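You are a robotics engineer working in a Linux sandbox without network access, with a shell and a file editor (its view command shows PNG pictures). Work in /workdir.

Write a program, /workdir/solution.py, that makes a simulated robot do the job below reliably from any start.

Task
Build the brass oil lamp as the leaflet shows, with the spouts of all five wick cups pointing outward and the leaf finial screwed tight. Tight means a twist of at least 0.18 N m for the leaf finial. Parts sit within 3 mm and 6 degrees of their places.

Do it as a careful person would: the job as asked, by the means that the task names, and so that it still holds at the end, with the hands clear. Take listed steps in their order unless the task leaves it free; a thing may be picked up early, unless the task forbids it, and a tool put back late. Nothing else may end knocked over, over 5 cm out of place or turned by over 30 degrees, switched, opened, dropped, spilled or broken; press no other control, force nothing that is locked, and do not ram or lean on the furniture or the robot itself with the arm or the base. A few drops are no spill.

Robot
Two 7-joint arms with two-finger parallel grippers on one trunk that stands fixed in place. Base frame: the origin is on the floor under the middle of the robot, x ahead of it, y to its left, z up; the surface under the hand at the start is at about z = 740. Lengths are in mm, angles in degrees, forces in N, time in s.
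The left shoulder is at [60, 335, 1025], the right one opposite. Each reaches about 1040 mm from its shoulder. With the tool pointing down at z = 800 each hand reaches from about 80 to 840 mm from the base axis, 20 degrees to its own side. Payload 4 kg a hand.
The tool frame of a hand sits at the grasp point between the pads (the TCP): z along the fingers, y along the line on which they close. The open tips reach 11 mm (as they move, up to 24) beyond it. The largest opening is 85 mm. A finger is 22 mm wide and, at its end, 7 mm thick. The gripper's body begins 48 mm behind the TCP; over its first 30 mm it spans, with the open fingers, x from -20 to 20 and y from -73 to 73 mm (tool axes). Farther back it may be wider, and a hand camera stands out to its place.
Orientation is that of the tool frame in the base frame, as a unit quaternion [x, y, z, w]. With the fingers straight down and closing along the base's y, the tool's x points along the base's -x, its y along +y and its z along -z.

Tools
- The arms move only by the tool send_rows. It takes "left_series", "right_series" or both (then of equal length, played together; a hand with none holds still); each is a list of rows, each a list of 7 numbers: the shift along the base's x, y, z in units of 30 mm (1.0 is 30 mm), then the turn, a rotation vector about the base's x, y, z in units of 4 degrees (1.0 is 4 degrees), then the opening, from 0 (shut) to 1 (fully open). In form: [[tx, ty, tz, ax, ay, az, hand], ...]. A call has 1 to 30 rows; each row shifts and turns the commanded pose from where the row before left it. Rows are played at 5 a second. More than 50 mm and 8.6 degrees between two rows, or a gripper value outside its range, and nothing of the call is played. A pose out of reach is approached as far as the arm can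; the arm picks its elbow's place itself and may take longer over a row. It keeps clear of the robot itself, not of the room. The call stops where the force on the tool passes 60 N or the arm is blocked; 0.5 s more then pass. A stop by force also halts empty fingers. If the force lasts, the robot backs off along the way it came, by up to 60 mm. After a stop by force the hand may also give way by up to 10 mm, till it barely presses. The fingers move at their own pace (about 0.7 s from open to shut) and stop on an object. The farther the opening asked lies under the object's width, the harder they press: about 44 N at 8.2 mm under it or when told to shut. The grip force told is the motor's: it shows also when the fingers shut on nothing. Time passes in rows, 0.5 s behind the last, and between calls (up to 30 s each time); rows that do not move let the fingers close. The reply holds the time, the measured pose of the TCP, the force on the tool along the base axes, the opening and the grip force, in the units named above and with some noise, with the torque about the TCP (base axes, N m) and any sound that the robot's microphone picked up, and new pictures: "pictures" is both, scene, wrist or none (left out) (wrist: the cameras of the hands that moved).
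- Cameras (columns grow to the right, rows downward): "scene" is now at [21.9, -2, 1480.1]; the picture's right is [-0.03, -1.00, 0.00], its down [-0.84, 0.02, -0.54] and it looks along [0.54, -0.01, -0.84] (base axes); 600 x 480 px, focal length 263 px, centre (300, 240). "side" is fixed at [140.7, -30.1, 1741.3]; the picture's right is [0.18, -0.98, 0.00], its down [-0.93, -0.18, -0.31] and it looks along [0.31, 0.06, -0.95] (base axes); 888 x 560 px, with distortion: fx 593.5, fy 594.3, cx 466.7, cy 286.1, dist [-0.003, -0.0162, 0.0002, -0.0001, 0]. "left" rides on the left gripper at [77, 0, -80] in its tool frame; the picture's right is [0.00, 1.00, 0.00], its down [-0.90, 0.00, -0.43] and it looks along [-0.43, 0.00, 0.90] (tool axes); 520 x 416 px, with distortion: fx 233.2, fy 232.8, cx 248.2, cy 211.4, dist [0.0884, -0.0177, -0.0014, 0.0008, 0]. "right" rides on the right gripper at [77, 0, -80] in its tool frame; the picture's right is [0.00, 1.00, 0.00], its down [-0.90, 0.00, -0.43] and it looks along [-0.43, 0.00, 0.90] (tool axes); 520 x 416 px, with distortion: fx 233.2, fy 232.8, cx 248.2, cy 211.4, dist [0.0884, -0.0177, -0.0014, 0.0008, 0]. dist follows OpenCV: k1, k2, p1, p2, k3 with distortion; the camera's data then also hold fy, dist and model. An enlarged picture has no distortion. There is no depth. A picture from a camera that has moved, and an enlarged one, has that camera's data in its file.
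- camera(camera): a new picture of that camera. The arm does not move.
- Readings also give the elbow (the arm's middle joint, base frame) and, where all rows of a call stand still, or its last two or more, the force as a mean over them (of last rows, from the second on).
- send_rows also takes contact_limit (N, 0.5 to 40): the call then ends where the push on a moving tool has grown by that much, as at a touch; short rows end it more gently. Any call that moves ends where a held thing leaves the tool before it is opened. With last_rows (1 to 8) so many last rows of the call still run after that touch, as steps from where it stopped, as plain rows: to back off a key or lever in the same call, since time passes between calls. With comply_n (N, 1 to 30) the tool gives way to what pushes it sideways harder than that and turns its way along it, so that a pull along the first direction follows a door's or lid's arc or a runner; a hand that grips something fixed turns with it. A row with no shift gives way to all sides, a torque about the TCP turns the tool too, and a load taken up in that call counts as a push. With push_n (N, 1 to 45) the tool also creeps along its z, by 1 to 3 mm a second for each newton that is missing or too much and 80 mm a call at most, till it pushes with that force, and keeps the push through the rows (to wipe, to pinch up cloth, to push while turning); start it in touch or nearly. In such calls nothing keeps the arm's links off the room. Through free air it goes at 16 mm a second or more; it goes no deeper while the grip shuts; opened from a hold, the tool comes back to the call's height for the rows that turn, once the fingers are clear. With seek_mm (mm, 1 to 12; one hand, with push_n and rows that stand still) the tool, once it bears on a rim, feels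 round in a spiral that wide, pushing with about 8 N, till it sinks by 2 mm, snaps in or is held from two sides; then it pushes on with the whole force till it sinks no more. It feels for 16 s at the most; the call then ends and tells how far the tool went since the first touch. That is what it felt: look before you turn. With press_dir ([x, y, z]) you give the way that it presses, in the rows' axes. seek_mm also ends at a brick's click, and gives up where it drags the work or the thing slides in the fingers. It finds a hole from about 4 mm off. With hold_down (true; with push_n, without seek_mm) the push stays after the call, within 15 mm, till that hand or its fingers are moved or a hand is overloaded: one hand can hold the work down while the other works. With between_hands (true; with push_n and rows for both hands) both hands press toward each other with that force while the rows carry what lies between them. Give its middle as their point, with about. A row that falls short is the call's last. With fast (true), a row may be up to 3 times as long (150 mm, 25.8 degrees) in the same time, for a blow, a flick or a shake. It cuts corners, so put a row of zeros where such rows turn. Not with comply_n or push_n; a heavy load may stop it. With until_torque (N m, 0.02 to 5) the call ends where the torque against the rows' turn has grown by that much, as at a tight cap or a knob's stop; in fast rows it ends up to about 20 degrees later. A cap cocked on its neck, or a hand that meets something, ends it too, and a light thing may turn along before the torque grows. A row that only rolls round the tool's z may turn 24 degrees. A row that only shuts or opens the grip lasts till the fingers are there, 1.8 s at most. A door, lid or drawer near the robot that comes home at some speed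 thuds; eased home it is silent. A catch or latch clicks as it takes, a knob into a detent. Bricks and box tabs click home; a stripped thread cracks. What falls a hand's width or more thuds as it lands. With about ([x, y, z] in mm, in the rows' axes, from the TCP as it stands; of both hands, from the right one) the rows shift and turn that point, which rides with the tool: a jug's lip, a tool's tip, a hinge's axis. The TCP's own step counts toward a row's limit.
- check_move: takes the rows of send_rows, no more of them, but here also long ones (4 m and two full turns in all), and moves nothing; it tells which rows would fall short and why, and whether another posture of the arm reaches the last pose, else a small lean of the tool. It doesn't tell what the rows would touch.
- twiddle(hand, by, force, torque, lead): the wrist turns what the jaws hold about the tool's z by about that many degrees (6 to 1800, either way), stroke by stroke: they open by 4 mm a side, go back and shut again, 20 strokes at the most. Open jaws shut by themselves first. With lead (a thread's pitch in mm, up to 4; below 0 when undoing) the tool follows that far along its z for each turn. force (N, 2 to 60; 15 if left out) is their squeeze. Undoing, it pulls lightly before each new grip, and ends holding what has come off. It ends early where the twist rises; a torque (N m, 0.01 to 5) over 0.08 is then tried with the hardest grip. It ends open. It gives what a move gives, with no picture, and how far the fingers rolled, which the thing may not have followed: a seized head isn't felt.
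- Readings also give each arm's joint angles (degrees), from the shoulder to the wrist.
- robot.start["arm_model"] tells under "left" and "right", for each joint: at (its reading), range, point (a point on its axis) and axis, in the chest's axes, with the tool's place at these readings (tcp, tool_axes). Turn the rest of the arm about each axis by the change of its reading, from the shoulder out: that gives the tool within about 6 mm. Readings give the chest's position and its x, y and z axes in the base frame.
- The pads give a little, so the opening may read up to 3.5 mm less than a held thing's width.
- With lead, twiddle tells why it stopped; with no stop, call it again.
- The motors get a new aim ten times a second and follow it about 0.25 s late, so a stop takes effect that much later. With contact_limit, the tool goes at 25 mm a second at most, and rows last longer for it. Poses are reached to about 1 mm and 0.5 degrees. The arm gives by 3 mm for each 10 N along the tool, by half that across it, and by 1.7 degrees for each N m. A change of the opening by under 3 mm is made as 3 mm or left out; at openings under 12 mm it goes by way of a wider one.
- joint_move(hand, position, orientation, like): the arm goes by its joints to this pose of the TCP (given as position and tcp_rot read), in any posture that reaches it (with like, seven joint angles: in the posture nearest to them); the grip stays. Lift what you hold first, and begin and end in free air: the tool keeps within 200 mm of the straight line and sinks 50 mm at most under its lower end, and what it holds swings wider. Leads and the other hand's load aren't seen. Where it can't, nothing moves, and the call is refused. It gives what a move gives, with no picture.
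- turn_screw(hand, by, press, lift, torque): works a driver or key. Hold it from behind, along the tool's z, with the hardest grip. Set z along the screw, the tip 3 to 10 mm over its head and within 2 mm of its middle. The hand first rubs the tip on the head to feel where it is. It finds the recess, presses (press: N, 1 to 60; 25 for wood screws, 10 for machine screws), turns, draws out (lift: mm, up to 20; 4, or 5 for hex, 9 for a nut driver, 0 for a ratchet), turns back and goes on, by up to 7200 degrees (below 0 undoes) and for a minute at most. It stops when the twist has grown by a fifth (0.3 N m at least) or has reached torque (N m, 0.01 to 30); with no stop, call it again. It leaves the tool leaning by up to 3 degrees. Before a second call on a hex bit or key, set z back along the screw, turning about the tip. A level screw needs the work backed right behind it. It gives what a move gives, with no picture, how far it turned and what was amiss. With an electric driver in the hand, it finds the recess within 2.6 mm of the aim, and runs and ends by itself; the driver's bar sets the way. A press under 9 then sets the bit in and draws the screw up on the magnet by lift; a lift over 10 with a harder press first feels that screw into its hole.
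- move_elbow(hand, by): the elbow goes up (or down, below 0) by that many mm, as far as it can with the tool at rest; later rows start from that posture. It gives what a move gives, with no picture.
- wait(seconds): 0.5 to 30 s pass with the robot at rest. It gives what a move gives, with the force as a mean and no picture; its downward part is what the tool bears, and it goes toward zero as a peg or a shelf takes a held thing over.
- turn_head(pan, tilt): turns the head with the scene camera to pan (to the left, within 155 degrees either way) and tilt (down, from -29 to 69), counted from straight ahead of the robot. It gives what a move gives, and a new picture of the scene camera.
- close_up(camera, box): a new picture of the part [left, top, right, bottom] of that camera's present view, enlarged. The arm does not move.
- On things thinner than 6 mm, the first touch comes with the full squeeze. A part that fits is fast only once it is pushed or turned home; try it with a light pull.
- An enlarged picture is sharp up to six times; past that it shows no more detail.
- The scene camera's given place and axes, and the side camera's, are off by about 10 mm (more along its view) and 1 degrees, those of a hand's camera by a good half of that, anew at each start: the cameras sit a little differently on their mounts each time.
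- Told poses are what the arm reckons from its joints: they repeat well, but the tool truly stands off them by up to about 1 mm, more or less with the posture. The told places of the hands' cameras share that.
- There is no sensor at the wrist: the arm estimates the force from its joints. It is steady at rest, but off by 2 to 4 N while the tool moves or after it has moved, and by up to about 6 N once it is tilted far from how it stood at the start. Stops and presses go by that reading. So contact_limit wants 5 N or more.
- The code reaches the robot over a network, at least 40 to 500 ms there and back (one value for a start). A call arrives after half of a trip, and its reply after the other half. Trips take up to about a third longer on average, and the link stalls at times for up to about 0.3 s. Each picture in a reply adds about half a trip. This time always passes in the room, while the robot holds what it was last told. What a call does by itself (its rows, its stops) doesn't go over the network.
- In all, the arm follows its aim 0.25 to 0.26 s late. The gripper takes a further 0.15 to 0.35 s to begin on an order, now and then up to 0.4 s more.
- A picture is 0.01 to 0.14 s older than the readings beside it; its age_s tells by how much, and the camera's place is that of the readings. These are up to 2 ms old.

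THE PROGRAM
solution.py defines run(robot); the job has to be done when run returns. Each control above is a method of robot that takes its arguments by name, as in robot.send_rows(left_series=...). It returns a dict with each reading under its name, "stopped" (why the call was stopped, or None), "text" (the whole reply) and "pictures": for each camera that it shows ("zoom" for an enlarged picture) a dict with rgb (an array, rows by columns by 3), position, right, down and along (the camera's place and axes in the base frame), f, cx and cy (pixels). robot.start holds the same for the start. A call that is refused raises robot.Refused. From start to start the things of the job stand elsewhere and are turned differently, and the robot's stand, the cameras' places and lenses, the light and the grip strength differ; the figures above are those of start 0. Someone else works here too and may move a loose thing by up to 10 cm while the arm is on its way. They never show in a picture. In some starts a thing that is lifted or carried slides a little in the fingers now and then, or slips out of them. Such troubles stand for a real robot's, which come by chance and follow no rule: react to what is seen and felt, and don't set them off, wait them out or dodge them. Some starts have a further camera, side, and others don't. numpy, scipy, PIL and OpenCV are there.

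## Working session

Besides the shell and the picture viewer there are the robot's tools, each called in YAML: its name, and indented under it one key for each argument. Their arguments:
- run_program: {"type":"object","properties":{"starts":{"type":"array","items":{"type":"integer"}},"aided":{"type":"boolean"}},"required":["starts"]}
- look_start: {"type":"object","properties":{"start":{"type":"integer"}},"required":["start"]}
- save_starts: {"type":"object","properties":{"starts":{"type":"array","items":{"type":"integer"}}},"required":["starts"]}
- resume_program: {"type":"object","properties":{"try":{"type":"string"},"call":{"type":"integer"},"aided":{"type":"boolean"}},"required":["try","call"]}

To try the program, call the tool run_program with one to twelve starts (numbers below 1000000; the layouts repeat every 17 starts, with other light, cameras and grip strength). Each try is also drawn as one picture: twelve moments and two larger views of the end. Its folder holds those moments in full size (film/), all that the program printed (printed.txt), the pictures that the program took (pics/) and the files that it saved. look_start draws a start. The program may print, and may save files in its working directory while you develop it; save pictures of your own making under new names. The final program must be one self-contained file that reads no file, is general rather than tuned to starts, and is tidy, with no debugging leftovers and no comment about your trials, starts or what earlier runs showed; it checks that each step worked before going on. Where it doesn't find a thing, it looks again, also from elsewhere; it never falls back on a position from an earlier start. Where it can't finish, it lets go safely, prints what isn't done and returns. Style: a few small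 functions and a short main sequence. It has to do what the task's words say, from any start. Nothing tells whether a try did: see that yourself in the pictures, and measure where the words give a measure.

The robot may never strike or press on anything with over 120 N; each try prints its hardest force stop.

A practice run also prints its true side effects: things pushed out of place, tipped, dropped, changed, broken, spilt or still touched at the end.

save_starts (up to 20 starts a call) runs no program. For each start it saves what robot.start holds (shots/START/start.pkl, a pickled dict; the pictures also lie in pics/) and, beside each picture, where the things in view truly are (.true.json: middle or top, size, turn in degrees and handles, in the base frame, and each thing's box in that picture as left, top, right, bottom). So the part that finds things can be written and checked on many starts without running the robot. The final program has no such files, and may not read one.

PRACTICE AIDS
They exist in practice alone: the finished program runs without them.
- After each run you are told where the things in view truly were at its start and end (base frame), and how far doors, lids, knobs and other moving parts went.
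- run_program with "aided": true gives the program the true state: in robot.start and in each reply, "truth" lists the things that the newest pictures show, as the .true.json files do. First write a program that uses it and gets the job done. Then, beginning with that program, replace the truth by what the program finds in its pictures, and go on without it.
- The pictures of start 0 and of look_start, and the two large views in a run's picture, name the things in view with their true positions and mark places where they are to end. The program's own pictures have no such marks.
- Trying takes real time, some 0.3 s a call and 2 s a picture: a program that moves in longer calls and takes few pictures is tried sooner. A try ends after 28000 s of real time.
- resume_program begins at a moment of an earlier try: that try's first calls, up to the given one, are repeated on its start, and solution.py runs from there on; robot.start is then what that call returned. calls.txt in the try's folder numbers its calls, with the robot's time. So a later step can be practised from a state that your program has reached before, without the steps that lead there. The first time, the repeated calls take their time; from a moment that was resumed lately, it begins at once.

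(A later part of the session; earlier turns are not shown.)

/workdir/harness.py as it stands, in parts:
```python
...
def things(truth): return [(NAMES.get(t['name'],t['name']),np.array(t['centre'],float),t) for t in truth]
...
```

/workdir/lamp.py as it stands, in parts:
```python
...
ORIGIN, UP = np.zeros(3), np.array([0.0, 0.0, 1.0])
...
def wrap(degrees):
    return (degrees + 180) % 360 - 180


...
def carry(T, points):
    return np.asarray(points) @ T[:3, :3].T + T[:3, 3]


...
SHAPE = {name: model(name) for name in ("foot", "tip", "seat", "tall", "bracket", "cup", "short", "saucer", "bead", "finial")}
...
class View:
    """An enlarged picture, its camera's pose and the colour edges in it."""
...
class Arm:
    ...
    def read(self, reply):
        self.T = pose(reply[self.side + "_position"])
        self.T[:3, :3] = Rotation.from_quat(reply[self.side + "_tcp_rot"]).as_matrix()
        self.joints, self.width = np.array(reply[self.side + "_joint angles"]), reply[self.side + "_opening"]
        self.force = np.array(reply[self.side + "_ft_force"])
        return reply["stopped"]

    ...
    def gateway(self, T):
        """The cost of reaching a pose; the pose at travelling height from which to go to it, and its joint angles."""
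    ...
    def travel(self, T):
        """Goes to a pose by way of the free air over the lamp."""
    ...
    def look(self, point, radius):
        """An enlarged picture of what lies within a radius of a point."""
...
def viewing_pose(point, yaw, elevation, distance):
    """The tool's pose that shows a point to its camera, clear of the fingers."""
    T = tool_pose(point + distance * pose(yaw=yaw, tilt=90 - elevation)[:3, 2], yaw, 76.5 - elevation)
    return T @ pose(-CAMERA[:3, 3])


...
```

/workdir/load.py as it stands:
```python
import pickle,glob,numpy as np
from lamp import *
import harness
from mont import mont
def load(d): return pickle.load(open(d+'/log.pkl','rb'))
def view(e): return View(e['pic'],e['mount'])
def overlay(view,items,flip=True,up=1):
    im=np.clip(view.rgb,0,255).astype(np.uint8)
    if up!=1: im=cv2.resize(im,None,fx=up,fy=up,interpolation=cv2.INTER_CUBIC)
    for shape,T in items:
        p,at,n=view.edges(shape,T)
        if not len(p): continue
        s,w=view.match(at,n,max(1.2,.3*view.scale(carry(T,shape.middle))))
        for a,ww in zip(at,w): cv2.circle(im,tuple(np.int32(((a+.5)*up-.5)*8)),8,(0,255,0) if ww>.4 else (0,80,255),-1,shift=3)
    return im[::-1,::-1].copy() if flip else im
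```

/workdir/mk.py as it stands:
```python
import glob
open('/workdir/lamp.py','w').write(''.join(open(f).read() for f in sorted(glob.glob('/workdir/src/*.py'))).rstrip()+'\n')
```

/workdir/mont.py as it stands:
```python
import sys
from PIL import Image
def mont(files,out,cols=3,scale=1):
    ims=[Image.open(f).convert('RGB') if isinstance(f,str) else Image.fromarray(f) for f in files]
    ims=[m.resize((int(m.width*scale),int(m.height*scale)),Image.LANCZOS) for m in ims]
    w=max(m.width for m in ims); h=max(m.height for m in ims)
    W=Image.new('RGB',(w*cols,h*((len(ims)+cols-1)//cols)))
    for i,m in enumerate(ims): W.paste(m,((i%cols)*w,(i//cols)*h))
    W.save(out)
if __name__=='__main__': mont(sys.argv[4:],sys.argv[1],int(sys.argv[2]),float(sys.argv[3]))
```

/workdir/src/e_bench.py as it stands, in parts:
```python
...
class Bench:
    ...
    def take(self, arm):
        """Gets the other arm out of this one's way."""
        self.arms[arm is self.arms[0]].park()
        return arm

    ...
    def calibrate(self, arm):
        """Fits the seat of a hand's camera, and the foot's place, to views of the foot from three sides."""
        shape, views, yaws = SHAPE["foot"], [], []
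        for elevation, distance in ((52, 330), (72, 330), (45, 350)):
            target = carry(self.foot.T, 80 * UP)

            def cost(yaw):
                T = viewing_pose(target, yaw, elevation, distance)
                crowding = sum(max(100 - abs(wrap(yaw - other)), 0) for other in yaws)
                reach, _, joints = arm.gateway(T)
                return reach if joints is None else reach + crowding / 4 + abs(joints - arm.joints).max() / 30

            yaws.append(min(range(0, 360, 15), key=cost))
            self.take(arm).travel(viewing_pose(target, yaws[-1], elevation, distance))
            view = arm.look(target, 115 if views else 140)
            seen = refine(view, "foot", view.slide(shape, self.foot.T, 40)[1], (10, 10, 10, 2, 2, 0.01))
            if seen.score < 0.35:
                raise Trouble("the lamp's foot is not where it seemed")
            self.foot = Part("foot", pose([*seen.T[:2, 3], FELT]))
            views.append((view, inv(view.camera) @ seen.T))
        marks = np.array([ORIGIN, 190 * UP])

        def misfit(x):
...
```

run_program:
  starts: [17,18,19,20,21,22,23,24,25]
  aided: true

```text
start 17: the program ran to its end; ended at 81 s after 125 calls; force stops 0; side effects: none; picture: runs/011_start17/film.png
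truly, at the start (base frame, mm): oil lamp foot middle [382.0, -72.0, 847.0], turned 154.0 degrees; tall baluster middle [403.0, 192.0, 775.0], turned -131.0 degrees; five-armed bracket middle [646.0, 231.0, 760.0], turned -179.0 degrees; short baluster middle [307.0, 211.0, 753.0], turned -75.0 degrees; copper drip saucer middle [625.0, -230.0, 763.0], turned -6.0 degrees; fluted bead middle [451.0, 112.0, 758.0], turned 35.0 degrees; spouted wick cup middle [383.0, 121.0, 765.0], turned -176.0 degrees; spouted wick cup middle [523.0, -79.0, 765.0], turned -115.0 degrees; spouted wick cup middle [374.0, -314.0, 765.0], turned -102.0 degrees; spouted wick cup middle [375.0, -239.0, 765.0], turned 56.0 degrees; spouted wick cup middle [476.0, 174.0, 765.0], turned 160.0 degrees; leaf finial middle [501.0, -233.0, 759.0], turned 118.0 degrees; red felt board middle [503.0, -45.0, 745.0], turned -91.0 degrees; leaflet middle [851.0, -81.0, 873.0], turned -100.0 degrees
truly, at the end (base frame, mm): oil lamp foot middle [382.0, -72.0, 847.0], turned 154.0 degrees; tall baluster middle [403.0, 192.0, 775.0], turned -131.0 degrees; five-armed bracket middle [646.0, 231.0, 760.0], turned -179.0 degrees; short baluster middle [307.0, 211.0, 753.0], turned -75.0 degrees; copper drip saucer middle [625.0, -230.0, 763.0], turned -6.0 degrees; fluted bead middle [451.0, 112.0, 758.0], turned 35.0 degrees; spouted wick cup middle [383.0, 121.0, 765.0], turned -176.0 degrees; spouted wick cup middle [523.0, -79.0, 765.0], turned -115.0 degrees; spouted wick cup middle [374.0, -314.0, 765.0], turned -102.0 degrees; spouted wick cup middle [375.0, -239.0, 765.0], turned 56.0 degrees; spouted wick cup middle [476.0, 174.0, 765.0], turned 160.0 degrees; leaf finial middle [501.0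, -233.0, 759.0], turned 118.0 degrees
foot [390. -68.]
left 34.2 [6.5  1.92 3.64] [ 0.3  -0.25 -0.56] [382.5 -71.6]
right 51.3 [-0.2  -1.48 -0.78] [ 0.34 -0.12 -0.29] [381.8 -71.7]
survey 78.8 77

start 18: the program ran to its end; ended at 112 s after 123 calls; force stops 0; side effects: none; picture: runs/011_start18/film.png
truly, at the start (base frame, mm): oil lamp foot middle [388.0, 15.0, 847.0], turned -169.0 degrees; tall baluster middle [557.0, 245.0, 775.0], turned -105.0 degrees; five-armed bracket middle [579.0, -16.0, 760.0], turned -164.0 degrees; short baluster middle [455.0, -154.0, 770.0], turned 94.0 degrees; copper drip saucer middle [554.0, -175.0, 763.0], turned -112.0 degrees; fluted bead middle [668.0, 228.0, 752.0], turned 98.0 degrees; spouted wick cup middle [384.0, 167.0, 765.0], turned 77.0 degrees; spouted wick cup middle [321.0, -270.0, 755.0], turned -127.0 degrees; spouted wick cup middle [499.0, -326.0, 765.0], turned 100.0 degrees; spouted wick cup middle [332.0, -109.0, 755.0], turned -36.0 degrees; spouted wick cup middle [374.0, 328.0, 765.0], turned 178.0 degrees; leaf finial middle [614.0, -339.0, 759.0], turned 115.0 degrees; red felt board middle [505.0, -4.0, 745.0], turned -90.0 degrees; leaflet middle [853.0, -56.0, 873.0], turned -98.0 degrees
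truly, at the end (base frame, mm): oil lamp foot middle [388.0, 15.0, 847.0], turned -169.0 degrees; tall baluster middle [557.0, 245.0, 775.0], turned -105.0 degrees; five-armed bracket middle [579.0, -16.0, 760.0], turned -164.0 degrees; short baluster middle [455.0, -154.0, 770.0], turned 94.0 degrees; copper drip saucer middle [554.0, -175.0, 763.0], turned -112.0 degrees; fluted bead middle [668.0, 228.0, 752.0], turned 98.0 degrees; spouted wick cup middle [384.0, 167.0, 765.0], turned 77.0 degrees; spouted wick cup middle [321.0, -270.0, 755.0], turned -127.0 degrees; spouted wick cup middle [499.0, -326.0, 765.0], turned 100.0 degrees; spouted wick cup middle [332.0, -109.0, 755.0], turned -36.0 degrees; spouted wick cup middle [374.0, 328.0, 765.0], turned 178.0 degrees; leaf finial middle [614.0, -339.0, 759.0], turned 115.0 degrees
foot [392.  26.]
left 31.7 [-8.3  -8.4   8.75] [ 0.33  1.   -0.65] [387.   14.6]
right 51.3 [-0.19  3.34  0.21] [-0.12 -0.17 -0.01] [387.   14.7]
survey 102.7 95

start 19: the program ran to its end; ended at 78 s after 123 calls; force stops 0; side effects: none; picture: runs/011_start19/film.png
truly, at the start (base frame, mm): oil lamp foot middle [364.0, -9.0, 847.0], turned -86.0 degrees; tall baluster middle [453.0, 306.0, 775.0], turned -152.0 degrees; five-armed bracket middle [643.0, 327.0, 760.0], turned -109.0 degrees; short baluster middle [494.0, 484.0, 753.0], turned 7.0 degrees; copper drip saucer middle [526.0, 69.0, 763.0], turned -38.0 degrees; fluted bead middle [428.0, 489.0, 748.0], turned -17.0 degrees; spouted wick cup middle [631.0, 127.0, 765.0], turned -120.0 degrees; spouted wick cup middle [672.0, -37.0, 755.0], turned 131.0 degrees; spouted wick cup middle [462.0, -176.0, 765.0], turned -151.0 degrees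; spouted wick cup middle [605.0, -315.0, 755.0], turned -178.0 degrees; spouted wick cup middle [377.0, 379.0, 765.0], turned -175.0 degrees; leaf finial middle [452.0, -318.0, 753.0], turned -177.0 degrees; red felt board middle [505.0, 75.0, 745.0], turned -90.0 degrees
truly, at the end (base frame, mm): oil lamp foot middle [364.0, -9.0, 847.0], turned -86.0 degrees; tall baluster middle [453.0, 306.0, 775.0], turned -152.0 degrees; five-armed bracket middle [643.0, 327.0, 760.0], turned -109.0 degrees; short baluster middle [494.0, 484.0, 753.0], turned 7.0 degrees; copper drip saucer middle [526.0, 69.0, 763.0], turned -38.0 degrees; fluted bead middle [428.0, 489.0, 748.0], turned -17.0 degrees; spouted wick cup middle [631.0, 127.0, 765.0], turned -120.0 degrees; spouted wick cup middle [672.0, -37.0, 755.0], turned 131.0 degrees; spouted wick cup middle [462.0, -176.0, 765.0], turned -151.0 degrees; spouted wick cup middle [605.0, -315.0, 755.0], turned -178.0 degrees; spouted wick cup middle [377.0, 379.0, 765.0], turned -175.0 degrees; leaf finial middle [452.0, -318.0, 753.0], turned -177.0 degrees
foot [352. -12.]
left 30.0 [ 0.92 -0.35  0.02] [-0.83 -0.08 -0.57] [363.9 -10.5]
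right 47.2 [ 1.65  2.95 -5.14] [-0.46  0.12  0.14] [363.9  -9.5]
survey 75.8 80

start 20: the program ran to its end; ended at 55 s after 14 calls; force stops 0; side effects: none; picture: runs/011_start20/film.png
truly, at the start (base frame, mm): oil lamp foot middle [596.0, 99.0, 847.0], turned 151.0 degrees; tall baluster middle [385.0, 153.0, 775.0], turned -153.0 degrees; five-armed bracket middle [535.0, 454.0, 760.0], turned -28.0 degrees; short baluster middle [519.0, 249.0, 770.0], turned -69.0 degrees; copper drip saucer middle [554.0, -49.0, 763.0], turned 179.0 degrees; fluted bead middle [643.0, 221.0, 758.0], turned 132.0 degrees; spouted wick cup middle [514.0, -227.0, 765.0], turned -1.0 degrees; spouted wick cup middle [655.0, -120.0, 765.0], turned 86.0 degrees; spouted wick cup middle [630.0, -211.0, 765.0], turned 29.0 degrees; spouted wick cup middle [364.0, 44.0, 765.0], turned -45.0 degrees; spouted wick cup middle [355.0, 430.0, 765.0], turned 163.0 degrees; leaf finial middle [354.0, -165.0, 751.0], turned 175.0 degrees; red felt board middle [508.0, 124.0, 745.0], turned -89.0 degrees
truly, at the end (base frame, mm): oil lamp foot middle [596.0, 99.0, 847.0], turned 151.0 degrees; tall baluster middle [385.0, 153.0, 775.0], turned -153.0 degrees; five-armed bracket middle [535.0, 454.0, 760.0], turned -28.0 degrees; short baluster middle [519.0, 249.0, 770.0], turned -69.0 degrees; copper drip saucer middle [554.0, -49.0, 763.0], turned 179.0 degrees; fluted bead middle [643.0, 221.0, 758.0], turned 132.0 degrees; spouted wick cup middle [514.0, -227.0, 765.0], turned -1.0 degrees; spouted wick cup middle [655.0, -120.0, 765.0], turned 86.0 degrees; spouted wick cup middle [630.0, -211.0, 765.0], turned 29.0 degrees; spouted wick cup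 middle [364.0, 44.0, 765.0], turned -45.0 degrees; spouted wick cup middle [355.0, 430.0, 765.0], turned 163.0 degrees; leaf finial middle [354.0, -165.0, 751.0], turned 175.0 degrees; leaflet middle [874.0, 63.0, 873.0], turned -83.0 degrees; red felt board middle [508.0, 124.0, 745.0], turned -89.0 degrees
foot [594.  74.]
left 39.2 [  0.88  -2.67 -13.79] [-0.03 -0.2   0.13] [596.3  97.7]
iewing_pose(target, yaws[-1], elevation, distance))
    ~~~~~~~~~~~~~~~~~~~~~^^^^^^^^^^^^^^^^^^^^^^^^^^^^^^^^^^^^^^^^^^^^^^^^^^^^^
  File "/workdir/lamp.py", line 495, in travel
    raise Trouble(f"a place is out of the {self.side} arm's reach")
lamp.Trouble: a place is out of the right arm's reach

start 21: the program ran to its end; ended at 115 s after 123 calls; force stops 0; side effects: none; picture: runs/011_start21/film.png
truly, at the start (base frame, mm): oil lamp foot middle [574.0, 72.0, 847.0], turned -96.0 degrees; tall baluster middle [534.0, 506.0, 756.0], turned 170.0 degrees; five-armed bracket middle [659.0, 357.0, 760.0], turned 11.0 degrees; short baluster middle [663.0, -13.0, 770.0], turned -50.0 degrees; copper drip saucer middle [640.0, -109.0, 763.0], turned 12.0 degrees; fluted bead middle [499.0, 262.0, 758.0], turned 159.0 degrees; spouted wick cup middle [587.0, 232.0, 765.0], turned 18.0 degrees; spouted wick cup middle [465.0, -35.0, 765.0], turned 129.0 degrees; spouted wick cup middle [461.0, -275.0, 765.0], turned -162.0 degrees; spouted wick cup middle [699.0, -262.0, 754.0], turned 47.0 degrees; spouted wick cup middle [443.0, 305.0, 765.0], turned 92.0 degrees; leaf finial middle [533.0, -319.0, 750.0], turned 94.0 degrees; red felt board middle [554.0, 74.0, 745.0], turned -96.0 degrees
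truly, at the end (base frame, mm): oil lamp foot middle [574.0, 72.0, 847.0], turned -96.0 degrees; tall baluster middle [534.0, 506.0, 756.0], turned 170.0 degrees; five-armed bracket middle [659.0, 357.0, 760.0], turned 11.0 degrees; short baluster middle [663.0, -13.0, 770.0], turned -50.0 degrees; copper drip saucer middle [640.0, -109.0, 763.0], turned 12.0 degrees; fluted bead middle [499.0, 262.0, 758.0], turned 159.0 degrees; spouted wick cup middle [587.0, 232.0, 765.0], turned 18.0 degrees; spouted wick cup middle [465.0, -35.0, 765.0], turned 129.0 degrees; spouted wick cup middle [461.0, -275.0, 765.0], turned -162.0 degrees; spouted wick cup middle [699.0, -262.0, 754.0], turned 47.0 degrees; spouted wick cup middle [443.0, 305.0, 765.0], turned 92.0 degrees; leaf finial middle [533.0, -319.0, 750.0], turned 94.0 degrees
foot [574.  70.]
left 35.4 [ 9.88  9.62 15.4 ] [-0.16  0.32  0.23] [574.3  71.9]
right 65.0 [1.27 1.69 1.05] [ 0.09  0.76 -0.8 ] [572.7  71.5]
survey 108.6 95

start 22: the program ran to its end; ended at 158 s after 123 calls; force stops 0; side effects: none; picture: runs/011_start22/film.png
truly, at the start (base frame, mm): oil lamp foot middle [569.0, 112.0, 847.0], turned 5.0 degrees; tall baluster middle [516.0, 485.0, 775.0], turned 149.0 degrees; five-armed bracket middle [605.0, 347.0, 760.0], turned -52.0 degrees; short baluster middle [367.0, 244.0, 770.0], turned -89.0 degrees; copper drip saucer middle [342.0, -23.0, 760.0], turned -134.0 degrees; fluted bead middle [585.0, 472.0, 758.0], turned 174.0 degrees; spouted wick cup middle [601.0, -123.0, 765.0], turned -160.0 degrees; spouted wick cup middle [610.0, -251.0, 765.0], turned -101.0 degrees; spouted wick cup middle [443.0, -65.0, 765.0], turned 87.0 degrees; spouted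 wick cup middle [329.0, 113.0, 755.0], turned -63.0 degrees; spouted wick cup middle [416.0, 498.0, 765.0], turned 157.0 degrees; leaf finial middle [424.0, -182.0, 758.0], turned -161.0 degrees; red felt board middle [510.0, 123.0, 745.0], turned -92.0 degrees
truly, at the end (base frame, mm): oil lamp foot middle [569.0, 112.0, 847.0], turned 5.0 degrees; tall baluster middle [516.0, 485.0, 775.0], turned 149.0 degrees; five-armed bracket middle [605.0, 347.0, 760.0], turned -52.0 degrees; short baluster middle [367.0, 244.0, 770.0], turned -89.0 degrees; copper drip saucer middle [342.0, -23.0, 760.0], turned -134.0 degrees; fluted bead middle [585.0, 472.0, 758.0], turned 174.0 degrees; spouted wick cup middle [601.0, -123.0, 765.0], turned -160.0 degrees; spouted wick cup middle [610.0, -251.0, 765.0], turned -101.0 degrees; spouted wick cup middle [443.0, -65.0, 765.0], turned 87.0 degrees; spouted wick cup middle [329.0, 113.0, 755.0], turned -63.0 degrees; spouted wick cup middle [416.0, 498.0, 765.0], turned 157.0 degrees; leaf finial middle [424.0, -182.0, 758.0], turned -161.0 degrees
foot [552. 108.]
left 36.8 [4.38 1.09 8.02] [ 0.08  0.37 -0.35] [569.3 112.1]
right 69.5 [1.1  3.71 1.14] [-0.13 -0.28 -0.21] [569.4 110.8]
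survey 142.6 116

start 23: the program ran to its end; ended at 88 s after 123 calls; force stops 0; side effects: none; picture: runs/011_start23/film.png
truly, at the start (base frame, mm): oil lamp foot middle [352.0, 131.0, 847.0], turned 120.0 degrees; tall baluster middle [698.0, 293.0, 756.0], turned 92.0 degrees; five-armed bracket middle [589.0, 414.0, 760.0], turned 99.0 degrees; short baluster middle [494.0, 6.0, 770.0], turned -117.0 degrees; copper drip saucer middle [638.0, -105.0, 763.0], turned 79.0 degrees; fluted bead middle [462.0, 280.0, 758.0], turned -115.0 degrees; spouted wick cup middle [496.0, -159.0, 765.0], turned 148.0 degrees; spouted wick cup middle [628.0, 43.0, 765.0], turned 125.0 degrees; spouted wick cup middle [368.0, -172.0, 765.0], turned 93.0 degrees; spouted wick cup middle [369.0, -47.0, 765.0], turned -103.0 degrees; spouted wick cup middle [352.0, 439.0, 765.0], turned -18.0 degrees; leaf finial middle [586.0, -227.0, 753.0], turned -175.0 degrees; red felt board middle [497.0, 148.0, 745.0], turned -90.0 degrees
truly, at the end (base frame, mm): oil lamp foot middle [352.0, 131.0, 847.0], turned 120.0 degrees; tall baluster middle [698.0, 293.0, 756.0], turned 92.0 degrees; five-armed bracket middle [589.0, 414.0, 760.0], turned 99.0 degrees; short baluster middle [494.0, 6.0, 770.0], turned -117.0 degrees; copper drip saucer middle [638.0, -105.0, 763.0], turned 79.0 degrees; fluted bead middle [462.0, 280.0, 758.0], turned -115.0 degrees; spouted wick cup middle [496.0, -159.0, 765.0], turned 148.0 degrees; spouted wick cup middle [628.0, 43.0, 765.0], turned 125.0 degrees; spouted wick cup middle [368.0, -172.0, 765.0], turned 93.0 degrees; spouted wick cup middle [369.0, -47.0, 765.0], turned -103.0 degrees; spouted wick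 cup middle [352.0, 439.0, 765.0], turned -18.0 degrees; leaf finial middle [586.0, -227.0, 753.0], turned -175.0 degrees; red felt board middle [497.0, 148.0, 745.0], turned -90.0 degrees
foot [360. 148.]
left 29.1 [-1.76 -0.22  1.24] [ 0.08  0.59 -1.17] [351.6 132.2]
right 49.8 [6.33 7.65 0.95] [0.2  0.22 0.28] [351.7 132.2]
survey 85.0 81

start 24: the program ran to its end; ended at 129 s after 123 calls; force stops 0; side effects: none; picture: runs/011_start24/film.png
truly, at the start (base frame, mm): oil lamp foot middle [528.0, 106.0, 847.0], turned -118.0 degrees; tall baluster middle [695.0, -18.0, 756.0], turned -108.0 degrees; five-armed bracket middle [604.0, 423.0, 760.0], turned 180.0 degrees; short baluster middle [368.0, 100.0, 770.0], turned 88.0 degrees; copper drip saucer middle [639.0, -116.0, 762.0], turned 40.0 degrees; fluted bead middle [371.0, 456.0, 752.0], turned -166.0 degrees; spouted wick cup middle [656.0, 228.0, 765.0], turned -131.0 degrees; spouted wick cup middle [415.0, -118.0, 765.0], turned -28.0 degrees; spouted wick cup middle [386.0, -234.0, 765.0], turned 27.0 degrees; spouted wick cup middle [508.0, -199.0, 765.0], turned 61.0 degrees; spouted wick cup middle [372.0, 269.0, 765.0], turned 26.0 degrees; leaf finial middle [346.0, -154.0, 758.0], turned 174.0 degrees; red felt board middle [504.0, 125.0, 745.0], turned -95.0 degrees
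truly, at the end (base frame, mm): oil lamp foot middle [528.0, 106.0, 847.0], turned -118.0 degrees; tall baluster middle [695.0, -18.0, 756.0], turned -108.0 degrees; five-armed bracket middle [604.0, 423.0, 760.0], turned 180.0 degrees; short baluster middle [368.0, 100.0, 770.0], turned 88.0 degrees; copper drip saucer middle [639.0, -116.0, 762.0], turned 40.0 degrees; fluted bead middle [371.0, 456.0, 752.0], turned -166.0 degrees; spouted wick cup middle [656.0, 228.0, 765.0], turned -131.0 degrees; spouted wick cup middle [415.0, -118.0, 765.0], turned -28.0 degrees; spouted wick cup middle [386.0, -234.0, 765.0], turned 27.0 degrees; spouted wick cup middle [508.0, -199.0, 765.0], turned 61.0 degrees; spouted wick cup middle [372.0, 269.0, 765.0], turned 26.0 degrees; leaf finial middle [346.0, -154.0, 758.0], turned 174.0 degrees
foot [516. 122.]
left 32.8 [ 3.61  2.91 -7.93] [-0.44  0.11  0.43] [528.9 106.3]
right 61.1 [-1.76  1.87 -5.23] [ 0.44 -0.4   0.13] [528.5 106.1]
survey 118.7 104

start 25: the program ran to its end; ended at 25 s after 7 calls; force stops 0; side effects: none; picture: runs/011_start25/film.png
truly, at the start (base frame, mm): oil lamp foot middle [699.0, 18.0, 847.0], turned -161.0 degrees; tall baluster middle [706.0, 194.0, 775.0], turned -74.0 degrees; five-armed bracket middle [617.0, 393.0, 760.0], turned 73.0 degrees; short baluster middle [559.0, 245.0, 770.0], turned 165.0 degrees; copper drip saucer middle [434.0, -103.0, 763.0], turned 102.0 degrees; fluted bead middle [405.0, 288.0, 758.0], turned -165.0 degrees; spouted wick cup middle [513.0, -31.0, 765.0], turned -86.0 degrees; spouted wick cup middle [380.0, 137.0, 753.0], turned -62.0 degrees; spouted wick cup middle [524.0, -238.0, 765.0], turned 107.0 degrees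; spouted wick cup middle [584.0, -99.0, 765.0], turned -23.0 degrees; spouted wick cup middle [474.0, 336.0, 765.0], turned 70.0 degrees; leaf finial middle [700.0, -191.0, 759.0], turned 3.0 degrees; red felt board middle [564.0, 98.0, 745.0], turned -86.0 degrees
truly, at the end (base frame, mm): oil lamp foot middle [699.0, 18.0, 847.0], turned -161.0 degrees; tall baluster middle [706.0, 194.0, 775.0], turned -74.0 degrees; five-armed bracket middle [617.0, 393.0, 760.0], turned 73.0 degrees; short baluster middle [559.0, 245.0, 770.0], turned 165.0 degrees; copper drip saucer middle [434.0, -103.0, 763.0], turned 102.0 degrees; fluted bead middle [405.0, 288.0, 758.0], turned -165.0 degrees; spouted wick cup middle [513.0, -31.0, 765.0], turned -86.0 degrees; spouted wick cup middle [380.0, 137.0, 753.0], turned -62.0 degrees; spouted wick cup middle [524.0, -238.0, 765.0], turned 107.0 degrees; spouted wick cup middle [584.0, -99.0, 765.0], turned -23.0 degrees; spouted wick cup middle [474.0, 336.0, 765.0], turned 70.0 degrees; leaf finial middle [700.0, -191.0, 759.0], turned 3.0 degrees; red felt board middle [564.0, 98.0, 745.0], turned -86.0 degrees; leaflet middle [908.0, 75.0, 873.0], turned -88.0 degrees
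foot [678. -12.]
viewing_pose(target, yaws[-1], elevation, distance))
    ~~~~~~~~~~~~~~~~~~~~~^^^^^^^^^^^^^^^^^^^^^^^^^^^^^^^^^^^^^^^^^^^^^^^^^^^^^
  File "/workdir/lamp.py", line 495, in travel
    raise Trouble(f"a place is out of the {self.side} arm's reach")
lamp.Trouble: a place is out of the left arm's reach
```

```bash
cd /workdir; python3 - <<'E'
s=open('src/e_bench.py').read()
old=s[s.index("        shape, views, yaws = SHAPE"):s.index("            view = arm.look(target, 115")]
new='''        shape, views, taken = SHAPE["foot"], [], []
        for wanted in (52, 76, 40):
            target = carry(self.foot.T, 80 * UP)

            def cost(option):
                reach, _, joints = arm.gateway(viewing_pose(target, *option, 340))
                crowding = sum(max(100 - abs(wrap(option[0] - yaw)), 0) for yaw, _ in taken) + abs(option[1] - wanted)
                return reach if joints is None else reach + crowding / 4 + abs(joints - arm.joints).max() / 30

            taken.append(min(product(range(0, 360, 15), (40, 52, 64, 76)), key=cost))
            self.take(arm).travel(viewing_pose(target, *taken[-1], 340))
'''
s=s.replace(old,new)
open('src/e_bench.py','w').write(s)
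E
python3 mk.py; cat >> load.py <<'E'
def emulate(e,point,radius):
    base=e['pic']; v=view(e); q=carry(inv(v.camera),point); f=min(6*233.2,208*q[2]/radius)
    cx,cy=260-f*q[0]/q[2],208-f*q[1]/q[2]
    U,V=np.meshgrid(np.arange(520,dtype=np.float32),np.arange(416,dtype=np.float32)); X,Y=(U+.5-cx)/f,(V+.5-cy)/f
    out=None; best=np.zeros((416,520))
    for t in [base]+e['tiles']:
        u,w=np.float32(X*t['f']+t['cx']-.5),np.float32(Y*t['f']+t['cy']-.5)
        inner=np.minimum(np.minimum(u,519-u),np.minimum(w,415-w))
        if out is not None and not (inner>best).any(): continue
        src=t['rgb'] if t['f']<1.4*f else cv2.GaussianBlur(t['rgb'],(0,0),.4*t['f']/f)
        im=cv2.remap(src,u,w,cv2.INTER_CUBIC)
        if out is None: out=im; continue
        m=inner>best; out[m]=im[m]; best=np.maximum(best,inner)
    return View(dict(base,rgb=out,f=f,cx=cx,cy=cy),e['mount'])
E
python3 - <<'E'
from load import *
ims=[]
for n in (17,18,19,21,22,23,24):
    L=load(f'runs/011_start{n}'); strips=[e for e in L['log'] if 'tiles' in e]
    for k,c,t in sorted(harness.things(L['truth']),key=lambda t:t[0]):
        if k in('leaflet','board','foot'): continue
        e=min(strips,key=lambda e:abs(carry(inv(L['board']),e['point'])[1]-carry(inv(L['board']),c)[1]))
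        ims.append(np.uint8(emulate(e,c,45 if k not in('bracket',) else 80).rgb)[:,52:-52])
mont(ims,'pics/m.png',11,0.42)
E
```

```text
(no output)
```

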